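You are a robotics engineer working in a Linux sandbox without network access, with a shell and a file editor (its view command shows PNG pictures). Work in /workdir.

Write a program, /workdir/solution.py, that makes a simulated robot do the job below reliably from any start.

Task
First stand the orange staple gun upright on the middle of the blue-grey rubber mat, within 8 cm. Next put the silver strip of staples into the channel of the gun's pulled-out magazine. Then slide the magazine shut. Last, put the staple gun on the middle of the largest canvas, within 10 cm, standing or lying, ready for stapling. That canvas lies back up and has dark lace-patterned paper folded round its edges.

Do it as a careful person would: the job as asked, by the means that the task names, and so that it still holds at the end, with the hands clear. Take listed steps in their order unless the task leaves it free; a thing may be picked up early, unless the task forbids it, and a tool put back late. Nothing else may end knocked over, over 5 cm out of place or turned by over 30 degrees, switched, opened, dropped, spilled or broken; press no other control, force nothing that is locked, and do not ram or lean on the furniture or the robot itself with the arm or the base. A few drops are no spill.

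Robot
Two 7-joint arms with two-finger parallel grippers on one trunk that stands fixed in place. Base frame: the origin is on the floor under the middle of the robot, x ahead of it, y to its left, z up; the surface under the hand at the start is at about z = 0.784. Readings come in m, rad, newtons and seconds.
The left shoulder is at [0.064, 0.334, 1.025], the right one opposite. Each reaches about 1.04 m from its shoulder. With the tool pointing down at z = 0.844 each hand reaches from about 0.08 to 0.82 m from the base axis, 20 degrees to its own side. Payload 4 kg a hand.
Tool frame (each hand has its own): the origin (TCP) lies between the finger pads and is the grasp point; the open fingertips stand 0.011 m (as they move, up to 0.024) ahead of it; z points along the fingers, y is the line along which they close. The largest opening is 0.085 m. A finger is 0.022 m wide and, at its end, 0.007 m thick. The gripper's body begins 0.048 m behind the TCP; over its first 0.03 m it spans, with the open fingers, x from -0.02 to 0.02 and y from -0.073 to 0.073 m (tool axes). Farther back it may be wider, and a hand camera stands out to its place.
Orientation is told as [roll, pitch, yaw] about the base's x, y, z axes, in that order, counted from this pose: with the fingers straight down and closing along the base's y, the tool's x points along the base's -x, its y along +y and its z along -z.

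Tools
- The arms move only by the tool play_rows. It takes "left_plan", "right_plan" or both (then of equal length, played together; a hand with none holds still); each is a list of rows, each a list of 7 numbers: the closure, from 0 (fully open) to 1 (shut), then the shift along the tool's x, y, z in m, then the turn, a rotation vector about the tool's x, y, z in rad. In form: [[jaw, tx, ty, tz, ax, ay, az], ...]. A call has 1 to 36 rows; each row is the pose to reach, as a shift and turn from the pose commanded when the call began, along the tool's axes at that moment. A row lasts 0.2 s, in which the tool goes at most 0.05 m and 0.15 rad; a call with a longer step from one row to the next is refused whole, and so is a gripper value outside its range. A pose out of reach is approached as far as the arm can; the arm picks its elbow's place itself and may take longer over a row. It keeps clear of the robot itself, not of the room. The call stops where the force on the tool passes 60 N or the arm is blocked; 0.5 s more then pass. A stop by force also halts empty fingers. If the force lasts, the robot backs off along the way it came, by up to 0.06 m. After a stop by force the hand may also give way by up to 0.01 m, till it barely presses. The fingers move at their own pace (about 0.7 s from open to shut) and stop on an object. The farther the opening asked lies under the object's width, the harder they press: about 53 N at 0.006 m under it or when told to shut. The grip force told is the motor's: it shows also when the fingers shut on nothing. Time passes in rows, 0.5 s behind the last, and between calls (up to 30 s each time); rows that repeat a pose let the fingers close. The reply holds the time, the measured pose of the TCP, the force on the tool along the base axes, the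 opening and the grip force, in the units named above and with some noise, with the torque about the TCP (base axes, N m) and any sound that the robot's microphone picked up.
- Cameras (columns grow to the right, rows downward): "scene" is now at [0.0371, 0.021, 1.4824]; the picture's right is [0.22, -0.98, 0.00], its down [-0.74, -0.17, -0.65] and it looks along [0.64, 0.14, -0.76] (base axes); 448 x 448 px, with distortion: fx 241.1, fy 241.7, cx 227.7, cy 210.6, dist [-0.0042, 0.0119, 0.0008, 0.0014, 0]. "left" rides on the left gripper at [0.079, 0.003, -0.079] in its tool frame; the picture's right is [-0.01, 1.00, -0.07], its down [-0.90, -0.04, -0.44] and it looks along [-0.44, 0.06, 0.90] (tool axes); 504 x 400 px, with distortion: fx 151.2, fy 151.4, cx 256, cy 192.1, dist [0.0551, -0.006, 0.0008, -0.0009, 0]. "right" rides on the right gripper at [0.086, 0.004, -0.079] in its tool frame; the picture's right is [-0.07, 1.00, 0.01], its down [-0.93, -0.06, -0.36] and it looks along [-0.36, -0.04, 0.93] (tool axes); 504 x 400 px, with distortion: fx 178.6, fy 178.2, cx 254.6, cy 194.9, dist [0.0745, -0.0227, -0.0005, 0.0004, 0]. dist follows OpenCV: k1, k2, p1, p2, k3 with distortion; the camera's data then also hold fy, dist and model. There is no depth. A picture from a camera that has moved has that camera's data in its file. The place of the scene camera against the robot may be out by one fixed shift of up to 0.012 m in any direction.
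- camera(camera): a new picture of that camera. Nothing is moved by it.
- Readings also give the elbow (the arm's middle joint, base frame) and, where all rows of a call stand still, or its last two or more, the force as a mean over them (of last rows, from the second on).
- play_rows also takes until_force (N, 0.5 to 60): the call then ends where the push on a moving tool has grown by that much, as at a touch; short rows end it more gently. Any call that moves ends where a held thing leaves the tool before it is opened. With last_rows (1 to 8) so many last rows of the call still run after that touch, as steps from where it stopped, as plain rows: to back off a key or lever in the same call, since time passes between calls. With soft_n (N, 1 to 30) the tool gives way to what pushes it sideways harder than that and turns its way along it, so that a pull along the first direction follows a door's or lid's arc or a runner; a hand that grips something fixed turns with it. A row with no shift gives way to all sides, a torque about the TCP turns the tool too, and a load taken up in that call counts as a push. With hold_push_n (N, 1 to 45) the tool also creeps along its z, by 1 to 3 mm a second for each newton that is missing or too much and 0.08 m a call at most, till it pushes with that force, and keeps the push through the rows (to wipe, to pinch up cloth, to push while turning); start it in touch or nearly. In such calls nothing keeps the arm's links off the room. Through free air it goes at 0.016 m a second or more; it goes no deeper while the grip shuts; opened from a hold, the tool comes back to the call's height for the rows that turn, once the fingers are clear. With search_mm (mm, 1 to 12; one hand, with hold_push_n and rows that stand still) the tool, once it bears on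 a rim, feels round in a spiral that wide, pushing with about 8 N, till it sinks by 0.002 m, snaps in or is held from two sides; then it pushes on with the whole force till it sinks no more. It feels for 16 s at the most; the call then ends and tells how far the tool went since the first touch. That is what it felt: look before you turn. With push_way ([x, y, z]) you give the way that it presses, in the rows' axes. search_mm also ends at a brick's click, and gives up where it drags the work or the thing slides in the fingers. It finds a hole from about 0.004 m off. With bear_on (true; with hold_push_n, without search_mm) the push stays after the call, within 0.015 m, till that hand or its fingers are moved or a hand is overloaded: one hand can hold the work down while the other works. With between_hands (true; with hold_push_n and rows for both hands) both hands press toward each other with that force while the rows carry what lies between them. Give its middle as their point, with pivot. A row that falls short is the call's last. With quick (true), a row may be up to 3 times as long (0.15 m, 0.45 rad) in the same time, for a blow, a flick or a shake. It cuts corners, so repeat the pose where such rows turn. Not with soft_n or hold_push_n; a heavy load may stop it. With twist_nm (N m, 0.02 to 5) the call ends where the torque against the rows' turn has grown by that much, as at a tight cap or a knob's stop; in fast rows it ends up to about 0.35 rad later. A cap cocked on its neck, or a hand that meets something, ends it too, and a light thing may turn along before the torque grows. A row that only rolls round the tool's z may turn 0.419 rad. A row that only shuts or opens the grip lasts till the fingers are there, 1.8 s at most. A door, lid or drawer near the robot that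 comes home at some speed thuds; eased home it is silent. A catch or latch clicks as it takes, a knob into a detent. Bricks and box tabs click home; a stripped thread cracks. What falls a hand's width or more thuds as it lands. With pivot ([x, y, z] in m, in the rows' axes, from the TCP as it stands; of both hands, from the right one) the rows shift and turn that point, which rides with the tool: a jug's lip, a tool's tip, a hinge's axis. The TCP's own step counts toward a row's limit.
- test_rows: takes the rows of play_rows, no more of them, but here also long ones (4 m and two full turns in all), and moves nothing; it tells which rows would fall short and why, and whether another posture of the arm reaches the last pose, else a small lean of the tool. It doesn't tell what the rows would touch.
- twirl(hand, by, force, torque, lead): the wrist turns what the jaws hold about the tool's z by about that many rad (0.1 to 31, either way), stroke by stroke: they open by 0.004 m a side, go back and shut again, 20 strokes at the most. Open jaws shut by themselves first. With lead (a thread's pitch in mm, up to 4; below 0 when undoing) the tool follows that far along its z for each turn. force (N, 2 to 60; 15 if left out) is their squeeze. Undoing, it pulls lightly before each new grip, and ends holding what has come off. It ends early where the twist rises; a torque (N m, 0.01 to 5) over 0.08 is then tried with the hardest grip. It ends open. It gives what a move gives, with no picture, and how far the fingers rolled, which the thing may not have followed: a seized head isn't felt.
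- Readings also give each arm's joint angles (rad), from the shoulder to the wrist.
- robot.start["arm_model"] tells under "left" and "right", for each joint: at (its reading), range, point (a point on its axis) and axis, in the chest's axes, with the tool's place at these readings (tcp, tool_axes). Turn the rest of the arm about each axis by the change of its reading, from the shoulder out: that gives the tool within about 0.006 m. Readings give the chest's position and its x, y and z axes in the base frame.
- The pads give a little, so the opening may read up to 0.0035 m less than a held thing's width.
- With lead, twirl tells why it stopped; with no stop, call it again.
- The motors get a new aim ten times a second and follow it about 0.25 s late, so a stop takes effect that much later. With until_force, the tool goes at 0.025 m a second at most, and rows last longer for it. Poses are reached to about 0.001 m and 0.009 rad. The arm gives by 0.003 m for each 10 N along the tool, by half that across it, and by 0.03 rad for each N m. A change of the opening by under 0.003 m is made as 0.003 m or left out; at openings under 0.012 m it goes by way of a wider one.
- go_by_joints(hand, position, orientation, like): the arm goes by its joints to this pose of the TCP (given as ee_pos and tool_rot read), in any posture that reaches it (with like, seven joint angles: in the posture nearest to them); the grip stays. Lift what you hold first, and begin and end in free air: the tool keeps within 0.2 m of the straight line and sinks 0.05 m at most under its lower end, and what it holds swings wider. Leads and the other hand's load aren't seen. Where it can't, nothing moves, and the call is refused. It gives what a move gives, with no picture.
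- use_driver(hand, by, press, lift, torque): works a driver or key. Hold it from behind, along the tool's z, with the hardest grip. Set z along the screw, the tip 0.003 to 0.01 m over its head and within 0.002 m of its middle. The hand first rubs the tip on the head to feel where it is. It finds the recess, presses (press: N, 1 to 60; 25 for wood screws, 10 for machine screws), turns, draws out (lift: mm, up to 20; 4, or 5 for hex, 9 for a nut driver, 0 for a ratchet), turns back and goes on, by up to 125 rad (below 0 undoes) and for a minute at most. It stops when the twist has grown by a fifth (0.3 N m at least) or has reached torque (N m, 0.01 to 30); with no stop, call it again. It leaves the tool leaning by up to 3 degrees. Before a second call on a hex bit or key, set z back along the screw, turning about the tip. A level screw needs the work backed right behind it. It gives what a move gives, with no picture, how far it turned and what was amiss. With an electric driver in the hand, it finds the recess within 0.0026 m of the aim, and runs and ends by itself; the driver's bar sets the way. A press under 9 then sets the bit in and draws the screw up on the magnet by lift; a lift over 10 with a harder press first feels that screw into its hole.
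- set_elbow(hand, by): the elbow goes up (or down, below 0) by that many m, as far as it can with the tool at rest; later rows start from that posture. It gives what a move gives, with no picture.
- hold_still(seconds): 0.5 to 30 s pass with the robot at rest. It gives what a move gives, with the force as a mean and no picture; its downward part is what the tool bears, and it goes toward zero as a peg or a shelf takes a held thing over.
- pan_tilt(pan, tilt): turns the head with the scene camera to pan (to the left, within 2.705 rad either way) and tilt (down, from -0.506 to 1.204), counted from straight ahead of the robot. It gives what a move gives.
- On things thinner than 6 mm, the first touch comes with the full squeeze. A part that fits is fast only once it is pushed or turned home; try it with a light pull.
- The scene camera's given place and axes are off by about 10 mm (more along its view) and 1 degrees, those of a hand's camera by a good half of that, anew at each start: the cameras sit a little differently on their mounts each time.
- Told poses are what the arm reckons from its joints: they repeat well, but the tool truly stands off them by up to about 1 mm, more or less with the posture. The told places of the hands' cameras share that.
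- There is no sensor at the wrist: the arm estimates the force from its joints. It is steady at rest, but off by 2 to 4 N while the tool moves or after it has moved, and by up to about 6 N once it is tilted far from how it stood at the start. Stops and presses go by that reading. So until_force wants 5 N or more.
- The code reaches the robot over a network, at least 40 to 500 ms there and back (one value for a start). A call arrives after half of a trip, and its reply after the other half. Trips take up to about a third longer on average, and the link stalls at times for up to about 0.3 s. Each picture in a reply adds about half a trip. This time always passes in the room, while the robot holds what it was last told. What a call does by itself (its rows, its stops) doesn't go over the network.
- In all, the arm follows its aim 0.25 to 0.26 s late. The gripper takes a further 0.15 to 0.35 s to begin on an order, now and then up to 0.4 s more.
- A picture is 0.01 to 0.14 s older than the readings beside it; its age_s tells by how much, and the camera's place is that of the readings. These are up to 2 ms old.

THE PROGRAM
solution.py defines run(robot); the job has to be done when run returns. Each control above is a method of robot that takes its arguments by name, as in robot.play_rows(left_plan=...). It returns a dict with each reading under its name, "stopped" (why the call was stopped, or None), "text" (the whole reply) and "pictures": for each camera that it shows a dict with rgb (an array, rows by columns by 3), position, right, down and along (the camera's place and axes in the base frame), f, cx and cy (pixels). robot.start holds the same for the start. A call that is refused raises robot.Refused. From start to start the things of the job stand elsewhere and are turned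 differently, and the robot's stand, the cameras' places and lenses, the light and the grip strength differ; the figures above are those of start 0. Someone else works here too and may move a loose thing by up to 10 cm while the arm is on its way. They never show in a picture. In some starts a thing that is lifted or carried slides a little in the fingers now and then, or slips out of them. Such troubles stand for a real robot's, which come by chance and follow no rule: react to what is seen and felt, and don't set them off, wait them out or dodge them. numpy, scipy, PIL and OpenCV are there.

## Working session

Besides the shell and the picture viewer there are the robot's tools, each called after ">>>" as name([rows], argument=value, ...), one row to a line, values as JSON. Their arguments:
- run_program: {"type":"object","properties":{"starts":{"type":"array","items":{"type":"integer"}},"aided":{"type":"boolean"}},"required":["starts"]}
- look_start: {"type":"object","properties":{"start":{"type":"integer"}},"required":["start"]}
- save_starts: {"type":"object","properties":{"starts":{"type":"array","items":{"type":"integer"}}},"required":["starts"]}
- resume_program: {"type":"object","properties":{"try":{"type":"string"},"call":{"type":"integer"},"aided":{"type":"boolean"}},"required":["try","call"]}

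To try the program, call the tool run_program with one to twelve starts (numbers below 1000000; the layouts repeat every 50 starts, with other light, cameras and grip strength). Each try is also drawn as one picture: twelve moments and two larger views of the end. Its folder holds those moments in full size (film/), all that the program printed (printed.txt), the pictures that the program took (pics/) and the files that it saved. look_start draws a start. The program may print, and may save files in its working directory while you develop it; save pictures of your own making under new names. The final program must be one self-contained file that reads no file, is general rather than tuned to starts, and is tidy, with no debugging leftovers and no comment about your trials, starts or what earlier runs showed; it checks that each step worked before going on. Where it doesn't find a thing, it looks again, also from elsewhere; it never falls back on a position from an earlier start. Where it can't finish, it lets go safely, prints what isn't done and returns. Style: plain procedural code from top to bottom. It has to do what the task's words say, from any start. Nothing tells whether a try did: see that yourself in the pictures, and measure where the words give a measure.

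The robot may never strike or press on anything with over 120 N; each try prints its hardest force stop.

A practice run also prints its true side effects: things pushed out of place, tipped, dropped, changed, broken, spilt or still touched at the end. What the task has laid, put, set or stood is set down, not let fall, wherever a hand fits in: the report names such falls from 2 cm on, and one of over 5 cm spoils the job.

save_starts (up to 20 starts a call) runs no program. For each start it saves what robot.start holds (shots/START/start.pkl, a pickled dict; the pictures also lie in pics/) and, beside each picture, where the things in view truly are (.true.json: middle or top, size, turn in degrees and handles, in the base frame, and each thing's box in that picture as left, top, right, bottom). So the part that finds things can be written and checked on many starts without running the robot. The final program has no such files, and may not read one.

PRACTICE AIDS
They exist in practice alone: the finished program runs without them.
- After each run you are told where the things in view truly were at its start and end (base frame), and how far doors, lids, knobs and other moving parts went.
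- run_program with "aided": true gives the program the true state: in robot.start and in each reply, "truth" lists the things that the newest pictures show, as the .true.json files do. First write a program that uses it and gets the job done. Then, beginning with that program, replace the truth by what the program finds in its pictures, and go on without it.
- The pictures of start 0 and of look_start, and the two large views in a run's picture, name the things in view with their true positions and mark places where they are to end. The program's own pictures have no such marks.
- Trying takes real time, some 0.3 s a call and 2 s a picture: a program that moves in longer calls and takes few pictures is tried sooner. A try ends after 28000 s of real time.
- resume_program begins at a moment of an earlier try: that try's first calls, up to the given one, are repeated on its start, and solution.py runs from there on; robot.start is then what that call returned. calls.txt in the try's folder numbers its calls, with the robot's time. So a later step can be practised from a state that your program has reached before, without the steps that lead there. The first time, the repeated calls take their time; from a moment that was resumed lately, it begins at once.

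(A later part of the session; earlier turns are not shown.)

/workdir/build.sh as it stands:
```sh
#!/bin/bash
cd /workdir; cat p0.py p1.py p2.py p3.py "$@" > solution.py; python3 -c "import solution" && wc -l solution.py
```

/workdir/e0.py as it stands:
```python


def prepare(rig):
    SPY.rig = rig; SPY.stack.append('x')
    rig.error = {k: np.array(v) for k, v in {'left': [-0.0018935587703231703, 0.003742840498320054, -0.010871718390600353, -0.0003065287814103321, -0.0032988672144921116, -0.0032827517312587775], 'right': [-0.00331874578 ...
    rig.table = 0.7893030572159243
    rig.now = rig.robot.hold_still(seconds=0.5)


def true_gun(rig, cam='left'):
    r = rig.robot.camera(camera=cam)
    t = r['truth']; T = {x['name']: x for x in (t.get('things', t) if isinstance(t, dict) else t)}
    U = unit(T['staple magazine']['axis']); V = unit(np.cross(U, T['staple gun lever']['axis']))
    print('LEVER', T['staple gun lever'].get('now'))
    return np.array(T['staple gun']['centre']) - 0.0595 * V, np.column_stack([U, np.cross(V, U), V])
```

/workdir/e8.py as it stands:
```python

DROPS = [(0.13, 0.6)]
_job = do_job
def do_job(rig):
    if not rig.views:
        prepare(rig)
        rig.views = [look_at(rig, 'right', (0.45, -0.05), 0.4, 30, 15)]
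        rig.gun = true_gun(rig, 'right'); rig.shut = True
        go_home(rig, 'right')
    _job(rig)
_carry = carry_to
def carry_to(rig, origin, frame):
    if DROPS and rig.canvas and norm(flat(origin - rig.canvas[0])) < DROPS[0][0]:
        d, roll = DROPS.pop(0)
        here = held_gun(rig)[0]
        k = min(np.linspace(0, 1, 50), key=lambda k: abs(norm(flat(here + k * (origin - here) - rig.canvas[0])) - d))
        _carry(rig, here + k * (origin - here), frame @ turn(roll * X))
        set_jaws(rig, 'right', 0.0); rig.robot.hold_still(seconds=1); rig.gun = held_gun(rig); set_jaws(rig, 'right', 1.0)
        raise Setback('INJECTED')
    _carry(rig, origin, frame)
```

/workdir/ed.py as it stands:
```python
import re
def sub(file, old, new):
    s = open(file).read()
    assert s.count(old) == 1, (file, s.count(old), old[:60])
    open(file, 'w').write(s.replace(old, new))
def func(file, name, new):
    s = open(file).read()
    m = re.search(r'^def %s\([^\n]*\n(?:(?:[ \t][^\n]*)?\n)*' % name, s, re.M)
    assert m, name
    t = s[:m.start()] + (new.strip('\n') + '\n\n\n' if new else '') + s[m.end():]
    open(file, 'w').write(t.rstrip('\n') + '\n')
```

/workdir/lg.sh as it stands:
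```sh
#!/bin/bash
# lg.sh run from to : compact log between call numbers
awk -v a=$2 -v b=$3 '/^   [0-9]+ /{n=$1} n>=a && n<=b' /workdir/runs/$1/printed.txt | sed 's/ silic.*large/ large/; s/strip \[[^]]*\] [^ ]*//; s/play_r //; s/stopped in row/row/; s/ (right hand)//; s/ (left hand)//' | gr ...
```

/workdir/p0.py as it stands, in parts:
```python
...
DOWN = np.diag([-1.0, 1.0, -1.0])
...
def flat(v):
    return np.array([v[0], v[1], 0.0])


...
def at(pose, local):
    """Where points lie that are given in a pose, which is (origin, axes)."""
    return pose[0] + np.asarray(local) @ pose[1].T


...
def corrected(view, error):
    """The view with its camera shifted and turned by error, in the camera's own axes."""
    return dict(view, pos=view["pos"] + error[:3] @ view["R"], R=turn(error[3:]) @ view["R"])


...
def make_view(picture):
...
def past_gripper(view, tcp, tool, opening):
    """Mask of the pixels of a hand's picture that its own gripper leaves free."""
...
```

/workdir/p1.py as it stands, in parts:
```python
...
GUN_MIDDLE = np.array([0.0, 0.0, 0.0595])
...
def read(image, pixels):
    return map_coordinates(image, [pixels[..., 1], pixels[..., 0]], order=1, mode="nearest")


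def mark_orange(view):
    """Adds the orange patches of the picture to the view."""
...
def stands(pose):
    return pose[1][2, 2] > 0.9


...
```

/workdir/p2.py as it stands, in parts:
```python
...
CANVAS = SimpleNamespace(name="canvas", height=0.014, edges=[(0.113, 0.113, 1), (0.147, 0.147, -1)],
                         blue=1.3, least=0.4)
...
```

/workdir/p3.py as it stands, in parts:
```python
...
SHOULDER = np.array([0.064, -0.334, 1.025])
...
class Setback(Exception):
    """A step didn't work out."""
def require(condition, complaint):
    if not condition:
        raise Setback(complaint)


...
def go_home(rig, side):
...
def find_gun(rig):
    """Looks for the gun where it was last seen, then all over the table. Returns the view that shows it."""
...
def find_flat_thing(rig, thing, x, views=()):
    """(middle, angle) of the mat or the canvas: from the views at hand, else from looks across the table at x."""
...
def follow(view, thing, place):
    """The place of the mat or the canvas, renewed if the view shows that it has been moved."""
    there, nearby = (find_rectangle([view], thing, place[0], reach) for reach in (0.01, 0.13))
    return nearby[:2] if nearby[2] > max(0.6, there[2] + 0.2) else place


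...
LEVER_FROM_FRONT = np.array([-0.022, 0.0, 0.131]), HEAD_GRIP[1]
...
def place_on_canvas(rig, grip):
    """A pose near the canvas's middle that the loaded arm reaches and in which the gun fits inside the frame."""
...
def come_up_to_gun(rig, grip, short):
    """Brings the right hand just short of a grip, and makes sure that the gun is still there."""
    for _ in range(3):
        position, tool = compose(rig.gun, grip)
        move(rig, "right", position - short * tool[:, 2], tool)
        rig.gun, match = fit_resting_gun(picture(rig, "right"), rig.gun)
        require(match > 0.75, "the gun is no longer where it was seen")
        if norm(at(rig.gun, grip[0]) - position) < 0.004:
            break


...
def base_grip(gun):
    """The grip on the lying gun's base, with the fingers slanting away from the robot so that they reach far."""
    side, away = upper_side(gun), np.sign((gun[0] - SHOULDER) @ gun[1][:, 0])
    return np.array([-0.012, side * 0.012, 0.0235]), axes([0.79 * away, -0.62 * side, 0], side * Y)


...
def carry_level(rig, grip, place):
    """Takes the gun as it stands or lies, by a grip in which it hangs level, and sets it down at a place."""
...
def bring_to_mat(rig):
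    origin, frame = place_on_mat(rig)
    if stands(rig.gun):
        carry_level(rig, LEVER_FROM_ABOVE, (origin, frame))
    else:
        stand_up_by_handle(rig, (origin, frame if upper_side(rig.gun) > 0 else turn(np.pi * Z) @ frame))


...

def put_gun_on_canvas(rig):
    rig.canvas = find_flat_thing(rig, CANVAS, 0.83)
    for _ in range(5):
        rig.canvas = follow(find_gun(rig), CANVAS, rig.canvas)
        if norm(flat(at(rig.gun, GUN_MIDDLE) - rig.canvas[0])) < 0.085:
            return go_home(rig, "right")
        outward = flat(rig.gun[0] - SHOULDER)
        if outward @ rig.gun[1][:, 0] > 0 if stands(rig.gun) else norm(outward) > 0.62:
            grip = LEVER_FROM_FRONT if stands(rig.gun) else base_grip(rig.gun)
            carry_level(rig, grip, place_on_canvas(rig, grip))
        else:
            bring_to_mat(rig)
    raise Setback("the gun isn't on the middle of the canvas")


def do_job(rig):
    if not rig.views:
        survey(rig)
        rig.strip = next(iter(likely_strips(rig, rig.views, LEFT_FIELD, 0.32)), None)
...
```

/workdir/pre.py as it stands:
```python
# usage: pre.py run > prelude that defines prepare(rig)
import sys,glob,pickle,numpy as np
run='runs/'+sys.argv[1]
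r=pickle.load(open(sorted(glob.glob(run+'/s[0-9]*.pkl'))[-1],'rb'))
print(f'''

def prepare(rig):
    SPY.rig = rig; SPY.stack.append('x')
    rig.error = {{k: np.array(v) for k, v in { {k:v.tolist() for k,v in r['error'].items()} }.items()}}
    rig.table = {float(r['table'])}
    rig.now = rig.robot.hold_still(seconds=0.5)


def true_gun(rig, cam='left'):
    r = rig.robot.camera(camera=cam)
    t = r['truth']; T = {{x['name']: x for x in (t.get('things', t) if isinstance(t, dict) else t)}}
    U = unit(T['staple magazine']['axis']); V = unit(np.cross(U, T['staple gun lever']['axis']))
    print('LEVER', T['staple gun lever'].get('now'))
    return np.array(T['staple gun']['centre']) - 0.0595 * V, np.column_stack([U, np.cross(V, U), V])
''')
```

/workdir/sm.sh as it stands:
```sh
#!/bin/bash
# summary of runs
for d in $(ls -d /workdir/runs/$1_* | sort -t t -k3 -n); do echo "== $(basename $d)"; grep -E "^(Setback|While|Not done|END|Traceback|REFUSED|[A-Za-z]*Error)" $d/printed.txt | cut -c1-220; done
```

```bash
cd /workdir && ./sm.sh 043; ./lg.sh 043_start5 40 80 150 | grep -v "find_rectangle" | head -45
```

```text
== 043_start5
Setback while putting the gun on the canvas: INJECTED
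END t 446.7 calls 78
   40 R t375 [0.6252, -0.0555, 1.0556] F[0.2, 1.5, -0.9] o0.0853/0 q[ 0.45  0.39 -0.1   1.52  0.31  0.66 -0.46] el1.41   
   42 pic right TRUE ([ 0.8805 -0.0225  0.8185] rpy[89.5  0.6 31.9]) large [0.981, 0.05, 0.798] 92.0/0
   43 R t379 [0.7864, 0.0061, 1.019] F[0.1, 1.2, -1.0] o0.0853/0 q[ 0.44  0.85 -0.11  0.83  0.27  0.89 -0.33] el1.30   
   45 pic right TRUE ([ 0.8805 -0.0225  0.8185] rpy[89.5  0.6 31.9]) large [0.981, 0.05, 0.798] 92.0/0
> put_gun_on_canvas/find_flat_thing ([0.978  0.056  0.8033] 0.0349) 1.1s
   46 R t383 [0.687, -0.0172, 1.0196] F[1.3, 0.9, -1.4] o0.0853/0 q[ 0.67  0.62  0.12  1.25  0.38  0.78 -0.8 ] el1.36   
   48 pic right TRUE ([ 0.8805 -0.0225  0.8185] rpy[89.5  0.6 31.9]) large [0.981, 0.05, 0.798] 92.0/0
> find_gun/search_gun (([ 0.8937 -0.0257  0.8022] rpy[89.1  0.7 28.7]) 0.7063) 0.4s
   49 R t388 [0.7053, -0.2597, 1.0197] F[-0.6, 1.4, -0.9] o0.0853/0 q[-0.57  0.97 -1.13  1.01  0.33  1.22  1.02] el1.27   
   51 pic right TRUE ([ 0.8805 -0.0225  0.8185] rpy[89.5  0.6 31.9]) large [0.981, 0.05, 0.798] 92.0/0
> find_gun/search_gun (([ 0.8843 -0.0196  0.8114] rpy[87.  -1.8 32. ]) 0.9158) 0.3s
> put_gun_on_canvas/follow ([0.978  0.056  0.8033] 0.0349) 0.7s
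> put_gun_on_canvas/place_on_canvas ([0.91   0.0835 0.8033] rpy[90.   0.  28.1]) 0.3s
   52 go_by_ R t392 [0.4998, -0.3596, 1.0503] F[0.6, 0.8, -1.9] o0.0853/0 q[-0.79  0.63 -1.3   1.43  0.6   1.53  1.1 ] el1.37   
   53 go_by_ R t398 [0.8091, -0.0892, 0.964] F[0.2, 1.4, -1.1] o0.0853/0 q[-0.36  1.32 -1.56  1.4   1.91  0.82 -0.68] el1.13   
   54 set_el R t400 [0.8094, -0.0892, 0.9635] F[1.3, 1.6, -0.8] o0.0853/0 q[-0.28  1.64 -2.05  1.41  2.21  1.21 -0.47] el1.00   
   55 R t402 [0.8432, -0.0699, 0.861] F[-0.2, 1.5, 0.1] o0.0684/0 q[-0.22  1.8  -2.    1.3   2.33  1.06 -0.42] el0.94   
   57 pic right TRUE ([ 0.8805 -0.0225  0.8185] rpy[89.5  0.6 31.9]) large [0.981, 0.05, 0.798] 92.0/0
> come_up_to_gun/fit_resting_gun (([ 0.8809 -0.024   0.8149] rpy[88.4 -1.8 32.3]) 0.7751) 0.0s
   58 R t404 [0.8413, -0.0747, 0.8631] F[1.1, 1.6, -1.3] o0.0684/0 q[-0.24  1.8  -2.    1.31  2.31  1.05 -0.42] el0.94   
   60 pic right TRUE ([ 0.8805 -0.0225  0.8185] rpy[89.5  0.6 31.9]) large [0.981, 0.05, 0.798] 92.0/0
> come_up_to_gun/fit_resting_gun (([ 0.8809 -0.0233  0.8175] rpy[89.7 -0.9 32. ]) 0.7862) 0.0s
   61 set_el R t407 [0.8414, -0.0754, 0.8631] F[1.2, 1.1, -1.8] o0.0684/0 q[-0.3   1.64 -1.71  1.31  2.16  0.87 -0.58] el1.00   
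   62 R t410 [0.8827, -0.0493, 0.8292] F[-0.4, 1.6, -2.0] o0.0684/0 q[-0.18  1.67 -1.69  1.08  2.12  0.76 -0.48] el0.99 10  
   63 R t412 [0.8828, -0.0491, 0.8294] F[0.3, 1.8, -1.6] o0.0464/19 q[-0.18  1.67 -1.69  1.08  2.12  0.76 -0.48] el0.99   
   64 R t414 [0.8825, -0.0487, 0.8589] F[2.0, 3.3, -5.9] o0.0461/20 q[-0.18  1.63 -1.72  1.08  2.08  0.8  -0.45] el1.01   
   65 R t415 [0.883, -0.0506, 0.8718] F[0.3, 2.5, -6.2] o0.0461/20 q[-0.18  1.6  -1.73  1.04  2.01  0.83 -0.41] el1.02   
   66 R t417 [0.8931, -0.0131, 0.8699] F[-0.3, 0.4, -5.3] o0.0461/19 q[-0.07  1.6  -1.73  0.93  2.02  0.83 -0.43] el1.02   
   67 R t418 [0.9024, 0.0254, 0.8688] F[1.5, 3.0, -4.9] o0.0461/19 q[ 0.04  1.58 -1.7   0.8   2.02  0.81 -0.45] el1.03   
   68 R t420 [0.9095, 0.0576, 0.8687] F[1.4, 3.1, -5.7] o0.0461/19 q[ 0.14  1.58 -1.72  0.67  2.04  0.81 -0.44] el1.03   
   69 R t425 [0.9111, 0.0578, 0.8246] F[2.1, 3.0, -1.5] o0.0461/19 q[ 0.14  1.64 -1.7   0.66  2.07  0.75 -0.46] el1.00 7 row 19: the force on the tool
   70 R t426 [0.9108, 0.0577, 0.8246] F[2.0, 2.2, -1.3] o0.0461/20 q[ 0.14  1.64 -1.7   0.66  2.07  0.75 -0.47] el1.00 7 row 3: the force on the tool 
   71 R t428 [0.9109, 0.0579, 0.822] F[2.0, 3.1, -0.9] o0.0619/0 q[ 0.14  1.64 -1.69  0.67  2.08  0.74 -0.48] el1.00   
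   72 R t430 [0.869, 0.0347, 0.8593] F[1.0, 2.3, -0.4] o0.0619/0 q[ 0.    1.59 -1.66  0.99  2.16  0.86 -0.68] el1.02   
   73 R t431 [0.869, 0.0356, 0.9985] F[1.6, 2.9, -1.7] o0.0619/0 q[ 0.05  1.4  -1.76  0.86  1.96  1.01 -0.51] el1.10   
   74 go_by_ R t438 [0.4204, -0.3403, 1.0203] F[0.4, 1.2, -1.3] o0.0619/0 q[-0.05  0.16 -0.02  1.77  0.    1.21  0.03] el1.44   
   75 R t441 [0.7455, 0.0309, 1.0205] F[0.6, 1.1, 0.2] o0.0850/0 q[ 0.64  0.83  0.05  0.84  0.37  0.98 -0.75] el1.31   
   77 pic right TRUE ([0.9106 0.0838 0.8144] rpy[91.4  5.2 27.6]) large [0.981, 0.049, 0.798] 92.0/0
> find_gun/search_gun (([0.9132 0.0797 0.807 ] rpy[91.9  2.3 29. ]) 0.8817) 0.4s
> put_gun_on_canvas/follow ([0.978  0.056  0.8033] 0.0349) 0.6s
   78 go_by_ R t447 [0.4194, -0.34, 1.0201] F[0.2, 0.9, -0.9] o0.0850/0 q[-0.02  0.16  0.01  1.78 -0.    1.21  0.04] el1.44   
END t 446.7 calls 78
                                                                                                                                                      
```

```bash
cd /workdir && cat ds.py | head -40; ls runs/043_start5/*.pkl; cat > t50.py <<'E'
import sys,pickle,glob
import numpy as np, cv2
exec(open('p0.py').read()+open('p1.py').read()+open('p2.py').read())
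def load(f):
    d=pickle.load(open(f,'rb')); side=[s for s in ('right','left') if s in d['pictures']][0]
    v=corrected(make_view(d['pictures'][side]),d['error'][side])
    tool=Rotation.from_euler('xyz',d[side+'_tool_rot']).as_matrix()@DOWN
    v['free']=past_gripper(v,np.array(d[side+'_ee_pos']),tool,d[side+'_opening']); mark_orange(v); return v,d
if __name__=='__main__':
    rows=[]
    for f in sys.argv[1:]:
        v,d=load(f); a=v['rgb'].copy(); b=a.copy(); b[v['orange']]=(0,255,0); rows.append(np.vstack([a,b]))
    cv2.imwrite('v/o50.png',np.hstack(rows)[...,::-1])
E
python3 t50.py runs/043_start5/s048*.pkl runs/043_start5/s057*.pkl runs/043_start5/s077*.pkl
```

```text
import pickle,glob,numpy as np
np.set_printoptions(precision=4, suppress=True, linewidth=200)
def load(run,pat):
    return [pickle.load(open(f,'rb')) for f in sorted(glob.glob(f'{run}/s[0-9]*_{pat}.pkl'))]
def tru(r):
    t=r['truth']; t=t.get('things',t) if isinstance(t,dict) else t
    return {x['name']:x for x in t}
def start(run): return pickle.load(open(run+'/start.pkl','rb'))
RUNS=sorted(glob.glob('runs/009_start[2456]')+glob.glob('runs/010_*')+glob.glob('runs/011_*'),key=lambda s:int(s.split('start')[1]))
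import re,time
exec(open('/workdir/p0.py').read())
def tool_of(r,h): return np.array(r[h+'_ee_pos']),Rotation.from_euler('xyz',r[h+'_tool_rot']).as_matrix()@DOWN
def V(r,err=None,cam=None):
    cam=cam or list(r['pictures'])[0]; v=make_view(r['pictures'][cam])
    if cam!='scene':
        if err is not None: v=corrected(v,err[cam])
        v['tcp'],v['tool']=tool_of(r,cam)
        v['free']=past_gripper(v,v['tcp'],v['tool'],r[cam+'_opening'])
    return v
def table_true(run):
    return tru(start(run))['strip of staples']['foot_top_z'][0]
import os
CAL=pickle.load(open('cal.pkl','rb')) if os.path.exists('cal.pkl') else {}
def gun_t(r):
    T=tru(r)
    U=unit(T['staple magazine']['axis']); W=unit(T['staple gun lever']['axis']); Vv=unit(np.cross(U,W))
    return np.array(T['staple gun']['centre'])-0.0595*Vv,np.column_stack([U,np.cross(Vv,U),Vv])
exec(open('/workdir/p1.py').read())
from montage import mont
def draw_gun(v,pose):
    im=v['rgb'].copy()
    for m,c in ((v['orange'],(0,0,255)),(v['free']>0,(255,255,0)))+(((prism(v,pose,[BODY,HOLE]),(0,255,0)),) if pose else ()):
        im[m&~shrink(m,3)]=c
    return im
def perr(p,t):
    if p is None: return np.ones(6)*999
    return np.r_[(at(p,GUN_MIDDLE)-at(t,GUN_MIDDLE))@t[1]*1000,np.degrees(turn_of(t[1].T@p[1]))]
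exec(open('/workdir/p2.py').read())
def W(f):
    r=pickle.load(open(f,'rb')); v=V(r,r['error']); mark_orange(v); v['r']=r; v['table']=r['table']; return v
runs/043_start5/s004_x.pkl
runs/043_start5/s005_x.pkl
runs/043_start5/s009_find_flat_thing.pkl
runs/043_start5/s012_find_flat_thing.pkl
runs/043_start5/s015_find_gun.pkl
runs/043_start5/s021_come_up_to_gun.pkl
runs/043_start5/s042_find_flat_thing.pkl
runs/043_start5/s045_find_flat_thing.pkl
runs/043_start5/s048_find_gun.pkl
runs/043_start5/s051_find_gun.pkl
runs/043_start5/s057_come_up_to_gun.pkl
runs/043_start5/s060_come_up_to_gun.pkl
runs/043_start5/s077_find_gun.pkl
runs/043_start5/start.pkl
```

View /workdir/v/o50.png

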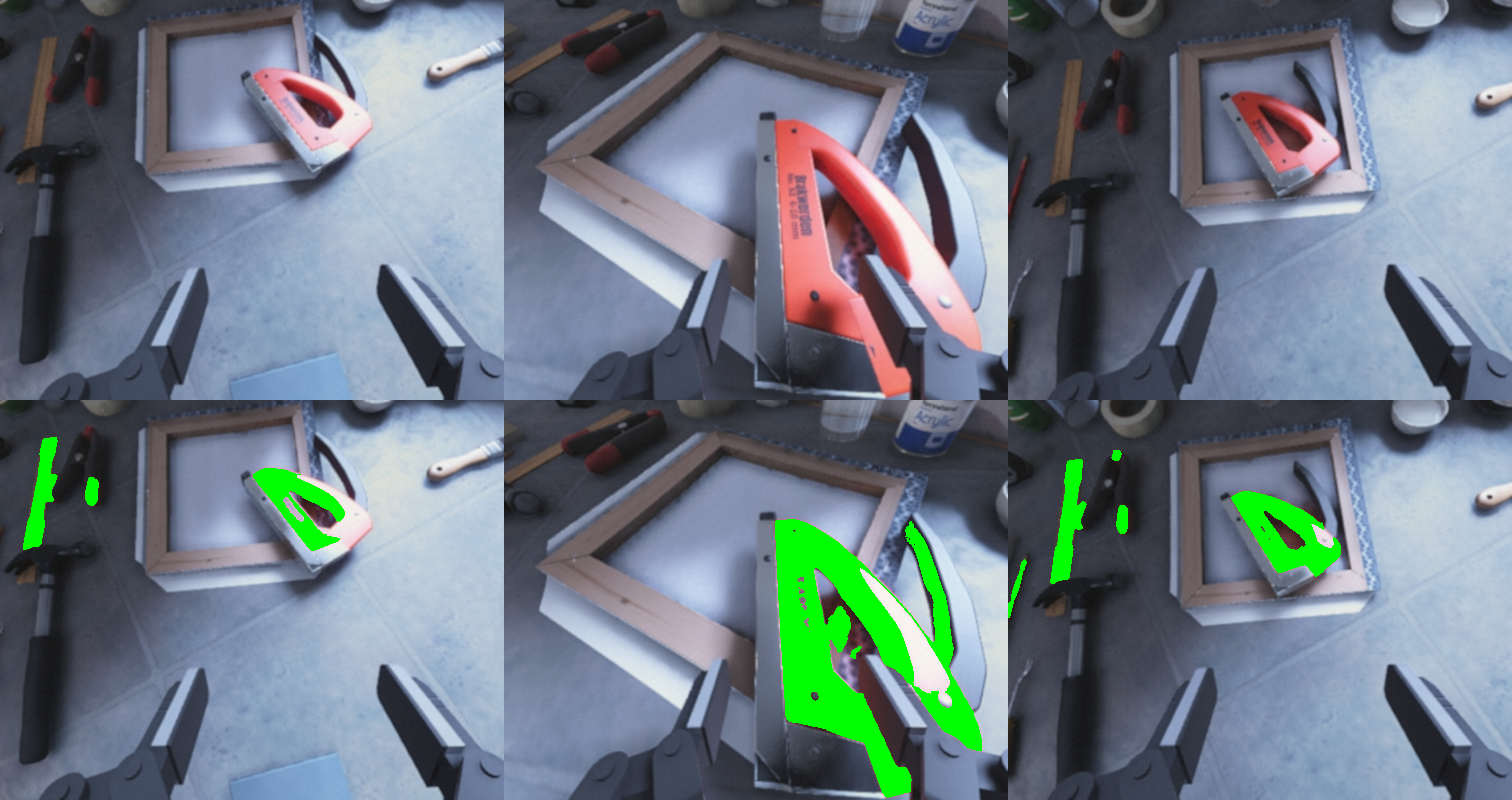

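```bash
cd /workdir && python3 - <<'E'
import glob,re,numpy as np
num=r'[-+]?\d*\.?\d+\.?'
out=[]
for f in sorted(glob.glob('runs/0[2-4]*/printed.txt')):
    true=None
    for l in open(f):
        if ' pic right TRUE (' in l:
            true=[float(x.rstrip('.')) for x in re.findall(num,l.split('TRUE')[1])[:6]]
        elif ' pic ' in l: true=None
        m=re.match(r'> (come_up_to_gun/fit_resting_gun|find_gun/search_gun) \(\((.*)',l)
        if m and true:
            v=[float(x.rstrip('.')) for x in re.findall(num,m.group(2))[:7]]
            e=np.linalg.norm(np.array(v[:2])-true[:2])*1000; a=(v[5]-true[5]+180)%360-180
            if v[6]<0.82 or e>9: out.append((m.group(1)[:7],v[6],round(e),round(a),f.split('/')[1]))
for o in sorted(out): print(*o)
E
```

```text
come_up 0.1009 77 -30 028_start5
come_up 0.1737 68 -25 038_start900018
come_up 0.2336 54 21 020_start15
come_up 0.2732 49 8 020_start5
come_up 0.3565 29 15 038_start130
come_up 0.4177 35 10 028_start33
come_up 0.5265 24 11 024_start4
come_up 0.7751 2 0 043_start5
come_up 0.7844 6 1 024_start4
come_up 0.7862 1 0 043_start5
come_up 0.7895 1 0 022_start5
come_up 0.8029 6 0 024_start4
come_up 0.8197 5 -2 033_start5
find_gu 0.7063 14 -3 043_start5
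find_gu 0.7686 2 0 028_start5
find_gu 0.8041 1 0 028_start5
find_gu 0.8042 1 0 024_start5
find_gu 0.8061 4 0 020_start29
find_gu 0.8082 1 0 020_start5
find_gu 0.8085 4 0 029_start29
find_gu 0.8099 2 -1 029_start6
find_gu 0.8113 3 0 038_start130
find_gu 0.8157 2 0 028_start33
find_gu 0.8181 2 -1 024_start6
find_gu 0.8186 2 0 024_start33
find_gu 0.8186 2 0 038_start900018
find_gu 0.819 2 0 029_start33
```

```bash
cd /workdir && python3 - <<'E'
from ed import *
sub('p3.py','require(match > 0.75, "the gun is no longer where it was seen")','require(match > 0.68, "the gun is no longer where it was seen")')
E
sed -i 's/^DROPS = .*/DROPS = [(0.52, 0.6)]/' e8.py && ./build.sh dbg.py e0.py e8.py
```

```text
1340 solution.py
```

>>> resume_program(try="028_start5", call=175, aided=true)

```text
start 5: the program ran to its end; ended at 444 s after 73 calls; force stops 0; side effects: none; picture: runs/044_start5/film.png
truly, at the start (base frame, m): staple gun middle [0.54, -0.257, 0.804], turned 163.0 degrees; iron rest top [0.397, -0.047, 0.795], turned 103.0 degrees; strip of staples middle [0.466, 0.155, 0.793], turned 171.0 degrees; staple channel top [0.488, -0.11, 0.807], turned 163.0 degrees; staple magazine middle [0.493, -0.093, 0.807], slid to 0.0949 (shut 0.0, open 0.095); large canvas middle [0.982, 0.049, 0.798], turned 93.0 degrees; staple gun lever middle [0.617, -0.254, 0.802], turned to -0.0 degrees (shut 0.0, open 27.0); silicone iron rest middle [0.397, -0.047, 0.792], turned 103.0 degrees
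truly, at the end (base frame, m): staple gun middle [0.958, 0.023, 0.85], turned -47.0 degrees; iron rest top [0.397, -0.047, 0.795], turned 103.0 degrees; staple channel top [0.996, 0.057, 0.794], turned -47.0 degrees; staple magazine middle [1.008, 0.069, 0.798], slid to 0.0 (shut 0.0, open 0.095); large canvas middle [0.982, 0.049, 0.798], turned 93.0 degrees; staple box middle [0.61, 0.555, 0.799], turned -112.0 degrees; staple lifter middle [0.664, 0.456, 0.8], turned -10.0 degrees; silicone iron rest middle [0.397, -0.047, 0.792], turned 103.0 degrees; pine offcut middle [0.581, 0.712, 0.799], turned -26.0 degrees
truly, parts that move: staple magazine slides from 0 (shut) to 95 (open) mm: 94.9 at the start, 0 to 94.9 on the way, 0 at the end; staple gun lever turns from 0 (shut) to 27 (open) degrees: -0 at the start, -0 to -0 on the way, -0 at the end
```

```bash
cd /workdir && ./sm.sh 044; ./lg.sh 044_start5 26 140 150 | grep -E "^>|TRUE" | grep -v "find_rectangle" | head -50
```

```text
== 044_start5
Setback while putting the gun on the canvas: INJECTED
END t 443.7 calls 73
   38 pic right TRUE ([ 0.483  -0.058   0.7945] rpy[ 0.   0.  74.3]) large [0.982, 0.049, 0.798] 93.0/0
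   41 pic right TRUE ([ 0.483  -0.058   0.7945] rpy[ 0.   0.  74.3]) large [0.982, 0.049, 0.798] 93.0/0
> put_gun_on_canvas/find_flat_thing ([0.978  0.052  0.8033] 0.0349) 1.1s
   44 pic right TRUE ([ 0.483  -0.058   0.7945] rpy[ 0.   0.  74.3]) large [0.982, 0.049, 0.798] 93.0/0
> find_gun/search_gun (([ 0.4797 -0.1405  0.7943] rpy[-0.  -0.  33.8]) 0.1147) 0.3s
   47 pic right TRUE ([ 0.483  -0.058   0.7945] rpy[ 0.   0.  74.3]) large [0.982, 0.049, 0.798] 93.0/0
> find_gun/search_gun (([ 0.4841 -0.0576  0.7945] rpy[-0.3 -0.4 74.3]) 0.9013) 0.3s
> put_gun_on_canvas/follow ([0.978  0.052  0.8033] 0.0349) 0.6s
> put_gun_on_canvas/place_on_canvas ([0.958  0.022  0.7893] rpy[ 0.   0.  42.9]) 0.3s
   52 pic right TRUE ([ 0.483  -0.058   0.7945] rpy[ 0.   0.  74.3]) large [0.982, 0.049, 0.798] 93.0/0
> come_up_to_gun/fit_resting_gun (([ 0.4824 -0.0584  0.7953] rpy[-0.4 -0.2 74.7]) 0.9400) 0.0s
   72 pic right TRUE ([0.958  0.023  0.7905] rpy[ 0.  0. 43.]) large [0.982, 0.049, 0.798] 93.0/0
> find_gun/search_gun (([0.9563 0.0205 0.7941] rpy[ 0.1  0.2 42.5]) 0.9131) 0.4s
> put_gun_on_canvas/follow ([0.978  0.052  0.8033] 0.0349) 0.7s
```

```bash
cd /workdir && python3 t50.py runs/044_start5/s044*.pkl runs/044_start5/s047*.pkl; sed -i 's/^DROPS = .*/DROPS = [(0.52, -0.9)]/' e8.py && ./build.sh dbg.py e0.py e8.py
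```

```text
1340 solution.py
```

View /workdir/v/o50.png

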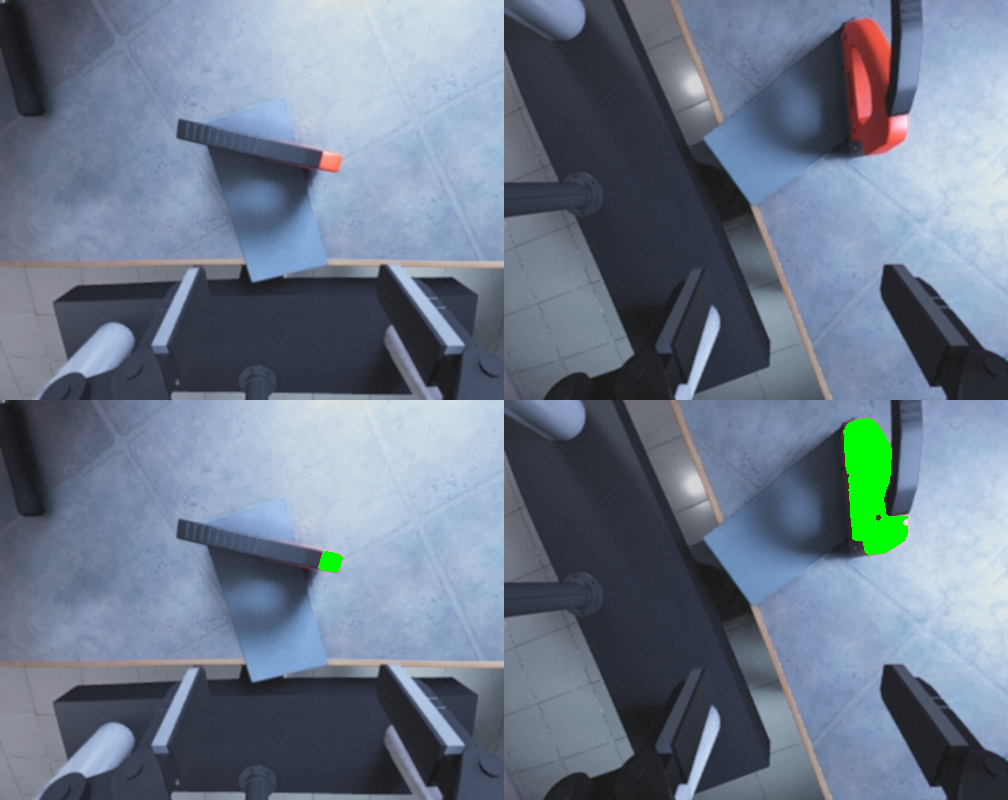

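>>> resume_program(try="028_start5", call=175, aided=true)

```text
start 5: the program ran to its end; ended at 447 s after 72 calls; force stops 0; side effects: none; picture: runs/045_start5/film.png
truly, at the start (base frame, m): staple gun middle [0.54, -0.257, 0.804], turned 163.0 degrees; iron rest top [0.397, -0.047, 0.795], turned 103.0 degrees; strip of staples middle [0.466, 0.155, 0.793], turned 171.0 degrees; staple channel top [0.488, -0.11, 0.807], turned 163.0 degrees; staple magazine middle [0.493, -0.093, 0.807], slid to 0.0949 (shut 0.0, open 0.095); large canvas middle [0.982, 0.049, 0.798], turned 93.0 degrees; staple gun lever middle [0.617, -0.254, 0.802], turned to -0.0 degrees (shut 0.0, open 27.0); silicone iron rest middle [0.397, -0.047, 0.792], turned 103.0 degrees
truly, at the end (base frame, m): staple gun middle [0.959, 0.023, 0.85], turned -47.0 degrees; iron rest top [0.397, -0.047, 0.795], turned 103.0 degrees; staple channel top [0.997, 0.058, 0.794], turned -47.0 degrees; staple magazine middle [1.009, 0.069, 0.798], slid to 0.0 (shut 0.0, open 0.095); large canvas middle [0.982, 0.049, 0.798], turned 93.0 degrees; staple box middle [0.61, 0.555, 0.799], turned -112.0 degrees; staple lifter middle [0.664, 0.456, 0.8], turned -10.0 degrees; silicone iron rest middle [0.397, -0.047, 0.792], turned 103.0 degrees; pine offcut middle [0.581, 0.712, 0.799], turned -26.0 degrees
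truly, parts that move: staple magazine slides from 0 (shut) to 95 (open) mm: 94.9 at the start, 0 to 94.9 on the way, 0 at the end; staple gun lever turns from 0 (shut) to 27 (open) degrees: -0 at the start, -0 to -0 on the way, -0 at the end
```

```bash
cd /workdir && ./sm.sh 045; ./lg.sh 045_start5 26 140 150 | grep -E "^>|TRUE" | grep -v -E "find_rectangle|follow" | head -50
```

```text
== 045_start5
Setback while putting the gun on the canvas: the right hand fell short
END t 446.6 calls 72
   39 pic right TRUE ([ 0.392  -0.064   0.7945] rpy[ 0.   0.  91.7]) large [0.982, 0.049, 0.798] 93.0/0
   42 pic right TRUE ([ 0.392  -0.064   0.7945] rpy[ 0.   0.  91.7]) large [0.982, 0.049, 0.798] 93.0/0
> put_gun_on_canvas/find_flat_thing ([0.978  0.052  0.8033] 0.0349) 1.2s
   45 pic right TRUE ([ 0.392  -0.064   0.7945] rpy[ 0.   0.  91.7]) large [0.982, 0.049, 0.798] 93.0/0
> find_gun/search_gun (([ 0.3935 -0.0637  0.7946] rpy[-0.5 -0.6 92.2]) 0.9128) 0.3s
> put_gun_on_canvas/place_on_canvas ([0.958  0.022  0.7893] rpy[ 0.   0.  42.9]) 0.3s
   51 pic right TRUE ([ 0.392  -0.064   0.7945] rpy[ 0.   0.  91.7]) large [0.982, 0.049, 0.798] 93.0/0
> come_up_to_gun/fit_resting_gun (([ 0.3902 -0.0648  0.795 ] rpy[-0.2 -0.4 93.1]) 0.9271) 0.0s
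   71 pic right TRUE ([0.959  0.023  0.7905] rpy[ 0.  0. 43.]) large [0.982, 0.049, 0.798] 93.0/0
> find_gun/search_gun (([0.9575 0.0212 0.794 ] rpy[ 0.2  0.2 42.8]) 0.9118) 0.3s
```

```bash
cd /workdir && sed -i 's/^DROPS = .*/DROPS = [(0.48, -0.6)]/' e8.py && ./build.sh dbg.py e0.py e8.py
```

```text
1340 solution.py
```

>>> resume_program(try="028_start5", call=175, aided=true)

```text
start 5: the program ran to its end; ended at 610 s after 153 calls; force stops 0; side effects: none; picture: runs/046_start5/film.png
truly, at the start (base frame, m): staple gun middle [0.54, -0.257, 0.804], turned 163.0 degrees; iron rest top [0.397, -0.047, 0.795], turned 103.0 degrees; strip of staples middle [0.466, 0.155, 0.793], turned 171.0 degrees; staple channel top [0.488, -0.11, 0.807], turned 163.0 degrees; staple magazine middle [0.493, -0.093, 0.807], slid to 0.0949 (shut 0.0, open 0.095); large canvas middle [0.982, 0.049, 0.798], turned 93.0 degrees; staple gun lever middle [0.617, -0.254, 0.802], turned to -0.0 degrees (shut 0.0, open 27.0); silicone iron rest middle [0.397, -0.047, 0.792], turned 103.0 degrees
truly, at the end (base frame, m): staple gun middle [0.959, 0.023, 0.85], turned -47.0 degrees; iron rest top [0.397, -0.047, 0.795], turned 103.0 degrees; staple channel top [0.996, 0.058, 0.794], turned -47.0 degrees; staple magazine middle [1.009, 0.069, 0.798], slid to 0.0 (shut 0.0, open 0.095); large canvas middle [0.982, 0.049, 0.798], turned 93.0 degrees; staple box middle [0.61, 0.555, 0.799], turned -112.0 degrees; staple lifter middle [0.664, 0.456, 0.8], turned -10.0 degrees; silicone iron rest middle [0.397, -0.047, 0.792], turned 103.0 degrees; pine offcut middle [0.581, 0.712, 0.799], turned -26.0 degrees
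truly, parts that move: staple magazine slides from 0 (shut) to 95 (open) mm: 94.9 at the start, 0 to 94.9 on the way, 0 at the end; staple gun lever turns from 0 (shut) to 27 (open) degrees: -0 at the start, -0 to -0 on the way, -0 at the end
```

```bash
cd /workdir && ./sm.sh 046; ./lg.sh 046_start5 26 140 150 | grep -E "^>|TRUE" | grep -v -E "find_rectangle|follow" | head -50
```

```text
== 046_start5
Setback while putting the gun on the canvas: INJECTED
Setback while putting the gun on the canvas: the right hand lost its hold
END t 610.0 calls 153
   38 pic right TRUE ([ 0.4729 -0.0337  0.809 ] rpy[-90.    0.   76.7]) large [0.982, 0.049, 0.798] 93.0/0
   41 pic right TRUE  large [0.982, 0.049, 0.798] 93.0/0
> put_gun_on_canvas/find_flat_thing ([0.978  0.052  0.8033] 0.0349) 1.0s
   44 pic right TRUE ([ 0.4729 -0.0337  0.809 ] rpy[-90.    0.   76.7]) large [0.982, 0.049, 0.798] 93.0/0
> find_gun/search_gun (([ 0.4716 -0.034   0.8166] rpy[-94.8  -0.2  76.4]) 0.9468) 0.3s
> put_gun_on_canvas/place_on_mat ([ 0.438  -0.058   0.7953] rpy[  0.   0. 100.]) 0.1s
   47 pic right TRUE ([ 0.4729 -0.0337  0.809 ] rpy[-90.    0.   76.7]) large [0.982, 0.049, 0.798] 93.0/0
> come_up_to_gun/fit_resting_gun (([ 0.4724 -0.0332  0.8094] rpy[-89.5  -1.   77.5]) 0.9569) 0.0s
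   52 pic right TRUE ([ 0.4722 -0.038   0.8538] rpy[-92.7   1.1  74.3]) large [0.982, 0.049, 0.798] 93.0/0
> fit check_grip (([ 0.4711 -0.038   0.8564] rpy[-95.3   0.8  74.6]) 0.9411) guess ([ 0.4724 -0.0355  0.8582] rpy[-94.6  -0.4  76.2])
   55 pic right TRUE ([ 0.5077 -0.1881  0.8264] rpy[-41.4   1.7 -89.4]) large [0.982, 0.049, 0.798] 93.0/0
> fit check_grip (([ 0.5049 -0.1888  0.8296] rpy[-45.4   2.5 -89.2]) 0.9161) guess ([ 0.5054 -0.19    0.8296] rpy[-44.7  -0.1 -89.8])
   58 pic right TRUE ([ 0.5736 -0.1139  0.8316] rpy[  3.4   0.  -88.9]) large [0.982, 0.049, 0.798] 93.0/0
> fit check_grip (([ 0.5726 -0.1141  0.8318] rpy[  2.7   0.5 -88.4]) 0.9264) guess ([ 0.563  -0.1097  0.8339] rpy[ -0.4   0.1 -90.1])
   61 pic right TRUE ([ 0.5642 -0.109   0.8345] rpy[  1.1   0.  -90. ]) large [0.982, 0.049, 0.798] 93.0/0
> fit check_grip (([ 0.5646 -0.1094  0.8343] rpy[  0.7   0.4 -89.5]) 0.9289) guess ([ 0.5633 -0.1091  0.8348] rpy[  0.3   0.2 -89.7])
   64 pic right TRUE ([ 0.4371 -0.0586  0.8335] rpy[ -0.   -0.6 -80.8]) large [0.982, 0.049, 0.798] 93.0/0
> fit check_grip (([ 0.4376 -0.0586  0.8341] rpy[ -0.5  -0.1 -80. ]) 0.9282) guess ([ 0.4382 -0.0585  0.8341] rpy[ -0.2  -0.1 -79.9])
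   74 pic right TRUE ([ 0.437  -0.057   0.7945] rpy[  0.    0.  -80.3]) large [0.982, 0.049, 0.798] 93.0/0
> fit put_gun_on_canvas (([ 0.4377 -0.0575  0.7949] rpy[ -0.2   0.4 -79.6]) 0.9309) guess ([ 0.4387 -0.0623  0.7953] rpy[ -0.2   0.2 -80.2])
   85 pic right TRUE ([ 0.437  -0.057   0.7945] rpy[  0.    0.  -80.3]) large [0.982, 0.049, 0.798] 93.0/0
> find_gun/search_gun (([ 0.4388 -0.0563  0.7936] rpy[  0.5  -0.1 -80.7]) 0.8968) 0.3s
> put_gun_on_canvas/place_on_mat ([ 0.398  -0.068   0.7953] rpy[ 0.  0. 90.]) 0.1s
   88 pic right TRUE ([ 0.437  -0.057   0.7945] rpy[  0.    0.  -80.3]) large [0.982, 0.049, 0.798] 93.0/0
> come_up_to_gun/fit_resting_gun (([ 0.438  -0.0568  0.7937] rpy[  0.3  -0.1 -79.7]) 0.8938) 0.0s
   104 pic right TRUE ([ 0.398  -0.067   0.7945] rpy[ 0.  0. 90.]) large [0.982, 0.049, 0.798] 93.0/0
> find_gun/search_gun (([ 0.3993 -0.0666  0.7949] rpy[-0.4 -0.5 90.1]) 0.8959) 0.3s
> put_gun_on_canvas/place_on_canvas ([0.958  0.022  0.7893] rpy[ 0.   0.  42.9]) 0.3s
   109 pic right TRUE ([ 0.398  -0.067   0.7945] rpy[ 0.  0. 90.]) large [0.982, 0.049, 0.798] 93.0/0
> come_up_to_gun/fit_resting_gun (([ 0.3974 -0.0679  0.7955] rpy[-0.3 -0.3 90.5]) 0.9049) 0.0s
   121 pic right TRUE ([ 0.4    -0.056   0.7945] rpy[ 0.   0.  90.6]) large [0.982, 0.049, 0.798] 93.0/0
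   124 pic right TRUE ([ 0.4    -0.056   0.7945] rpy[ 0.   0.  90.6]) large [0.982, 0.049, 0.798] 93.0/0
> put_gun_on_canvas/find_flat_thing ([0.978  0.052  0.8033] 0.0349) 1.2s
   127 pic right TRUE ([ 0.4    -0.056   0.7945] rpy[ 0.   0.  90.6]) large [0.982, 0.049, 0.798] 93.0/0
> find_gun/search_gun (([ 0.4015 -0.055   0.7949] rpy[-0.6 -0.5 90.5]) 0.9095) 0.4s
> put_gun_on_canvas/place_on_canvas ([0.958  0.022  0.7893] rpy[ 0.   0.  42.9]) 0.3s
   132 pic right TRUE ([ 0.4    -0.056   0.7945] rpy[ 0.   0.  90.6]) large [0.982, 0.049, 0.798] 93.0/0
> come_up_to_gun/fit_resting_gun (([ 0.3997 -0.0559  0.7949] rpy[-0.5 -0.3 91.1]) 0.9067) 0.0s
```

```bash
cd /workdir && python3 - <<'E'
from ed import *
func('p3.py','put_gun_on_canvas','''def put_gun_on_canvas(rig):
    """A gun that offers no grip from the robot's side is first stood on the mat again."""
    rig.canvas = find_flat_thing(rig, CANVAS, 0.83)
    for times_set_down in range(5):
        rig.canvas = follow(find_gun(rig), CANVAS, rig.canvas)
        if times_set_down and norm(flat(at(rig.gun, GUN_MIDDLE) - rig.canvas[0])) < 0.085:
            return go_home(rig, "right")
        outward = flat(rig.gun[0] - SHOULDER)
        if stands(rig.gun):
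            grip, offered = LEVER_FROM_FRONT, outward @ rig.gun[1][:, 0] > 0
        else:
            grip, offered = base_grip(rig.gun), norm(outward) > 0.62
        if offered:
            carry_level(rig, grip, place_on_canvas(rig, grip))
        else:
            bring_to_mat(rig)
    raise Setback("the gun isn't on the middle of the canvas")
''')
E
sed -i 's/^DROPS = .*/DROPS = [(0.06, 0.6)]/' e8.py && ./build.sh dbg.py e0.py e8.py
```

```text
1344 solution.py
```

>>> resume_program(try="028_start5", call=175, aided=true)

```text
start 5: the program ran to its end; ended at 458 s after 78 calls; force stops 0; side effects: none; picture: runs/047_start5/film.png
truly, at the start (base frame, m): staple gun middle [0.54, -0.257, 0.804], turned 163.0 degrees; iron rest top [0.397, -0.047, 0.795], turned 103.0 degrees; strip of staples middle [0.466, 0.155, 0.793], turned 171.0 degrees; staple channel top [0.488, -0.11, 0.807], turned 163.0 degrees; staple magazine middle [0.493, -0.093, 0.807], slid to 0.0949 (shut 0.0, open 0.095); large canvas middle [0.982, 0.049, 0.798], turned 93.0 degrees; staple gun lever middle [0.617, -0.254, 0.802], turned to -0.0 degrees (shut 0.0, open 27.0); silicone iron rest middle [0.397, -0.047, 0.792], turned 103.0 degrees
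truly, at the end (base frame, m): staple gun middle [0.96, 0.022, 0.85], turned -47.0 degrees; iron rest top [0.397, -0.047, 0.795], turned 103.0 degrees; staple channel top [0.997, 0.057, 0.794], turned -47.0 degrees; staple magazine middle [1.01, 0.068, 0.798], slid to 0.0 (shut 0.0, open 0.095); large canvas middle [0.981, 0.049, 0.798], turned 93.0 degrees; staple box middle [0.61, 0.555, 0.799], turned -112.0 degrees; staple lifter middle [0.664, 0.456, 0.8], turned -10.0 degrees; silicone iron rest middle [0.397, -0.047, 0.792], turned 103.0 degrees; pine offcut middle [0.581, 0.712, 0.799], turned -26.0 degrees
truly, parts that move: staple magazine slides from 0 (shut) to 95 (open) mm: 94.9 at the start, 0 to 94.9 on the way, 0 at the end; staple gun lever turns from 0 (shut) to 27 (open) degrees: -0 at the start, -0 to -0 on the way, -0 at the end
```

```bash
cd /workdir && ./sm.sh 047; ./lg.sh 047_start5 26 140 150 | grep -E "^>|TRUE" | grep -v -E "find_rectangle|follow" | head -30; python3 pre.py 029_start15 > e0.py; sed -i 's/^DROPS = .*/DROPS = [(0.19, 0.0), (0.1, -0.6)]/' e8.py && ./build.sh dbg.py e0.py e8.py
```

```text
== 047_start5
Setback while putting the gun on the canvas: the right hand ran into something
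END t 458.1 calls 78
   45 pic right TRUE ([ 0.393  -0.066   0.7945] rpy[ 0.   0.  92.3]) large [0.981, 0.049, 0.798] 93.0/0
   48 pic right TRUE ([ 0.393  -0.066   0.7945] rpy[ 0.   0.  92.3]) large [0.981, 0.049, 0.798] 93.0/0
> put_gun_on_canvas/find_flat_thing ([0.978  0.052  0.8033] 0.0349) 1.1s
   51 pic right TRUE ([ 0.393  -0.066   0.7945] rpy[ 0.   0.  92.3]) large [0.981, 0.049, 0.798] 93.0/0
> find_gun/search_gun (([ 0.394  -0.0653  0.7945] rpy[-0.6 -0.4 92.3]) 0.9008) 0.3s
> put_gun_on_canvas/place_on_canvas ([0.958  0.022  0.7893] rpy[ 0.   0.  42.9]) 0.3s
   57 pic right TRUE ([ 0.393  -0.066   0.7945] rpy[ 0.   0.  92.3]) large [0.981, 0.049, 0.798] 93.0/0
> come_up_to_gun/fit_resting_gun (([ 0.3925 -0.0669  0.7953] rpy[-0.4 -0.1 92.4]) 0.9351) 0.0s
   77 pic right TRUE ([0.96   0.022  0.7905] rpy[ 0.  0. 43.]) large [0.981, 0.049, 0.798] 93.0/0
> find_gun/search_gun (([0.9573 0.0206 0.7943] rpy[ 0.1  0.2 42.5]) 0.8866) 0.3s
1344 solution.py
```

>>> resume_program(try="029_start15", call=161, aided=true)

```text
start 15: the program ran to its end; ended at 465 s after 99 calls; force stops 0; side effects: none; picture: runs/048_start15/film.png
truly, at the start (base frame, m): staple gun middle [0.493, -0.234, 0.788], turned -159.0 degrees; iron rest top [0.406, 0.082, 0.78], turned -75.0 degrees; strip of staples middle [0.423, 0.318, 0.778], turned -80.0 degrees; staple channel top [0.438, -0.087, 0.788], turned -159.0 degrees; staple magazine middle [0.442, -0.07, 0.788], slid to 0.095 (shut 0.0, open 0.095); large canvas middle [0.797, -0.016, 0.783], turned -12.0 degrees; silicone iron rest middle [0.406, 0.082, 0.777], turned -75.0 degrees; staple gun lever middle [0.57, -0.228, 0.788], turned to -0.0 degrees (shut 0.0, open 27.0); black lace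 paper middle [0.799, -0.015, 0.779], its own corners [[0.633, -0.137, 0.791], [0.916, -0.188, 0.796], [0.979, 0.101, 0.774], [0.697, 0.161, 0.793]], 87% lying open; staple lifter middle [0.605, 0.473, 0.785], turned 1.0 degrees
truly, at the end (base frame, m): staple gun middle [0.797, -0.072, 0.79], turned 114.0 degrees; iron rest top [0.405, 0.082, 0.78], turned -75.0 degrees; strip of staples middle [13.461, -30.917, -100.002], turned 0.0 degrees; staple channel top [0.873, -0.076, 0.79], turned 114.0 degrees; staple magazine middle [0.882, -0.06, 0.79], slid to 0.0 (shut 0.0, open 0.095); large canvas middle [0.802, -0.059, 0.783], turned -31.0 degrees; staple box middle [0.548, 0.57, 0.784], turned -104.0 degrees; staple lifter middle [0.605, 0.473, 0.785], turned 1.0 degrees; pine offcut middle [0.52, 0.746, 0.784], turned 6.0 degrees; small canvas middle [0.636, -0.645, 0.783], turned -86.0 degrees; sanding block middle [0.565, 0.821, 0.789], turned -5.0 degrees; teal dotted cotton middle [0.637, -0.645, 0.775], its own corners [[0.492, -0.516, 0.775], [0.508, -0.786, 0.775], [0.779, -0.772, 0.775], [0.763, -0.502, 0.775]], 100% lying open
truly, parts that move: staple magazine slides from 0 (shut) to 95 (open) mm: 95 at the start, 0 to 95 on the way, 0 at the end; staple gun lever turns from 0 (shut) to 27 (open) degrees: -0 at the start, -0 to -0 on the way, -0 at the end
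```

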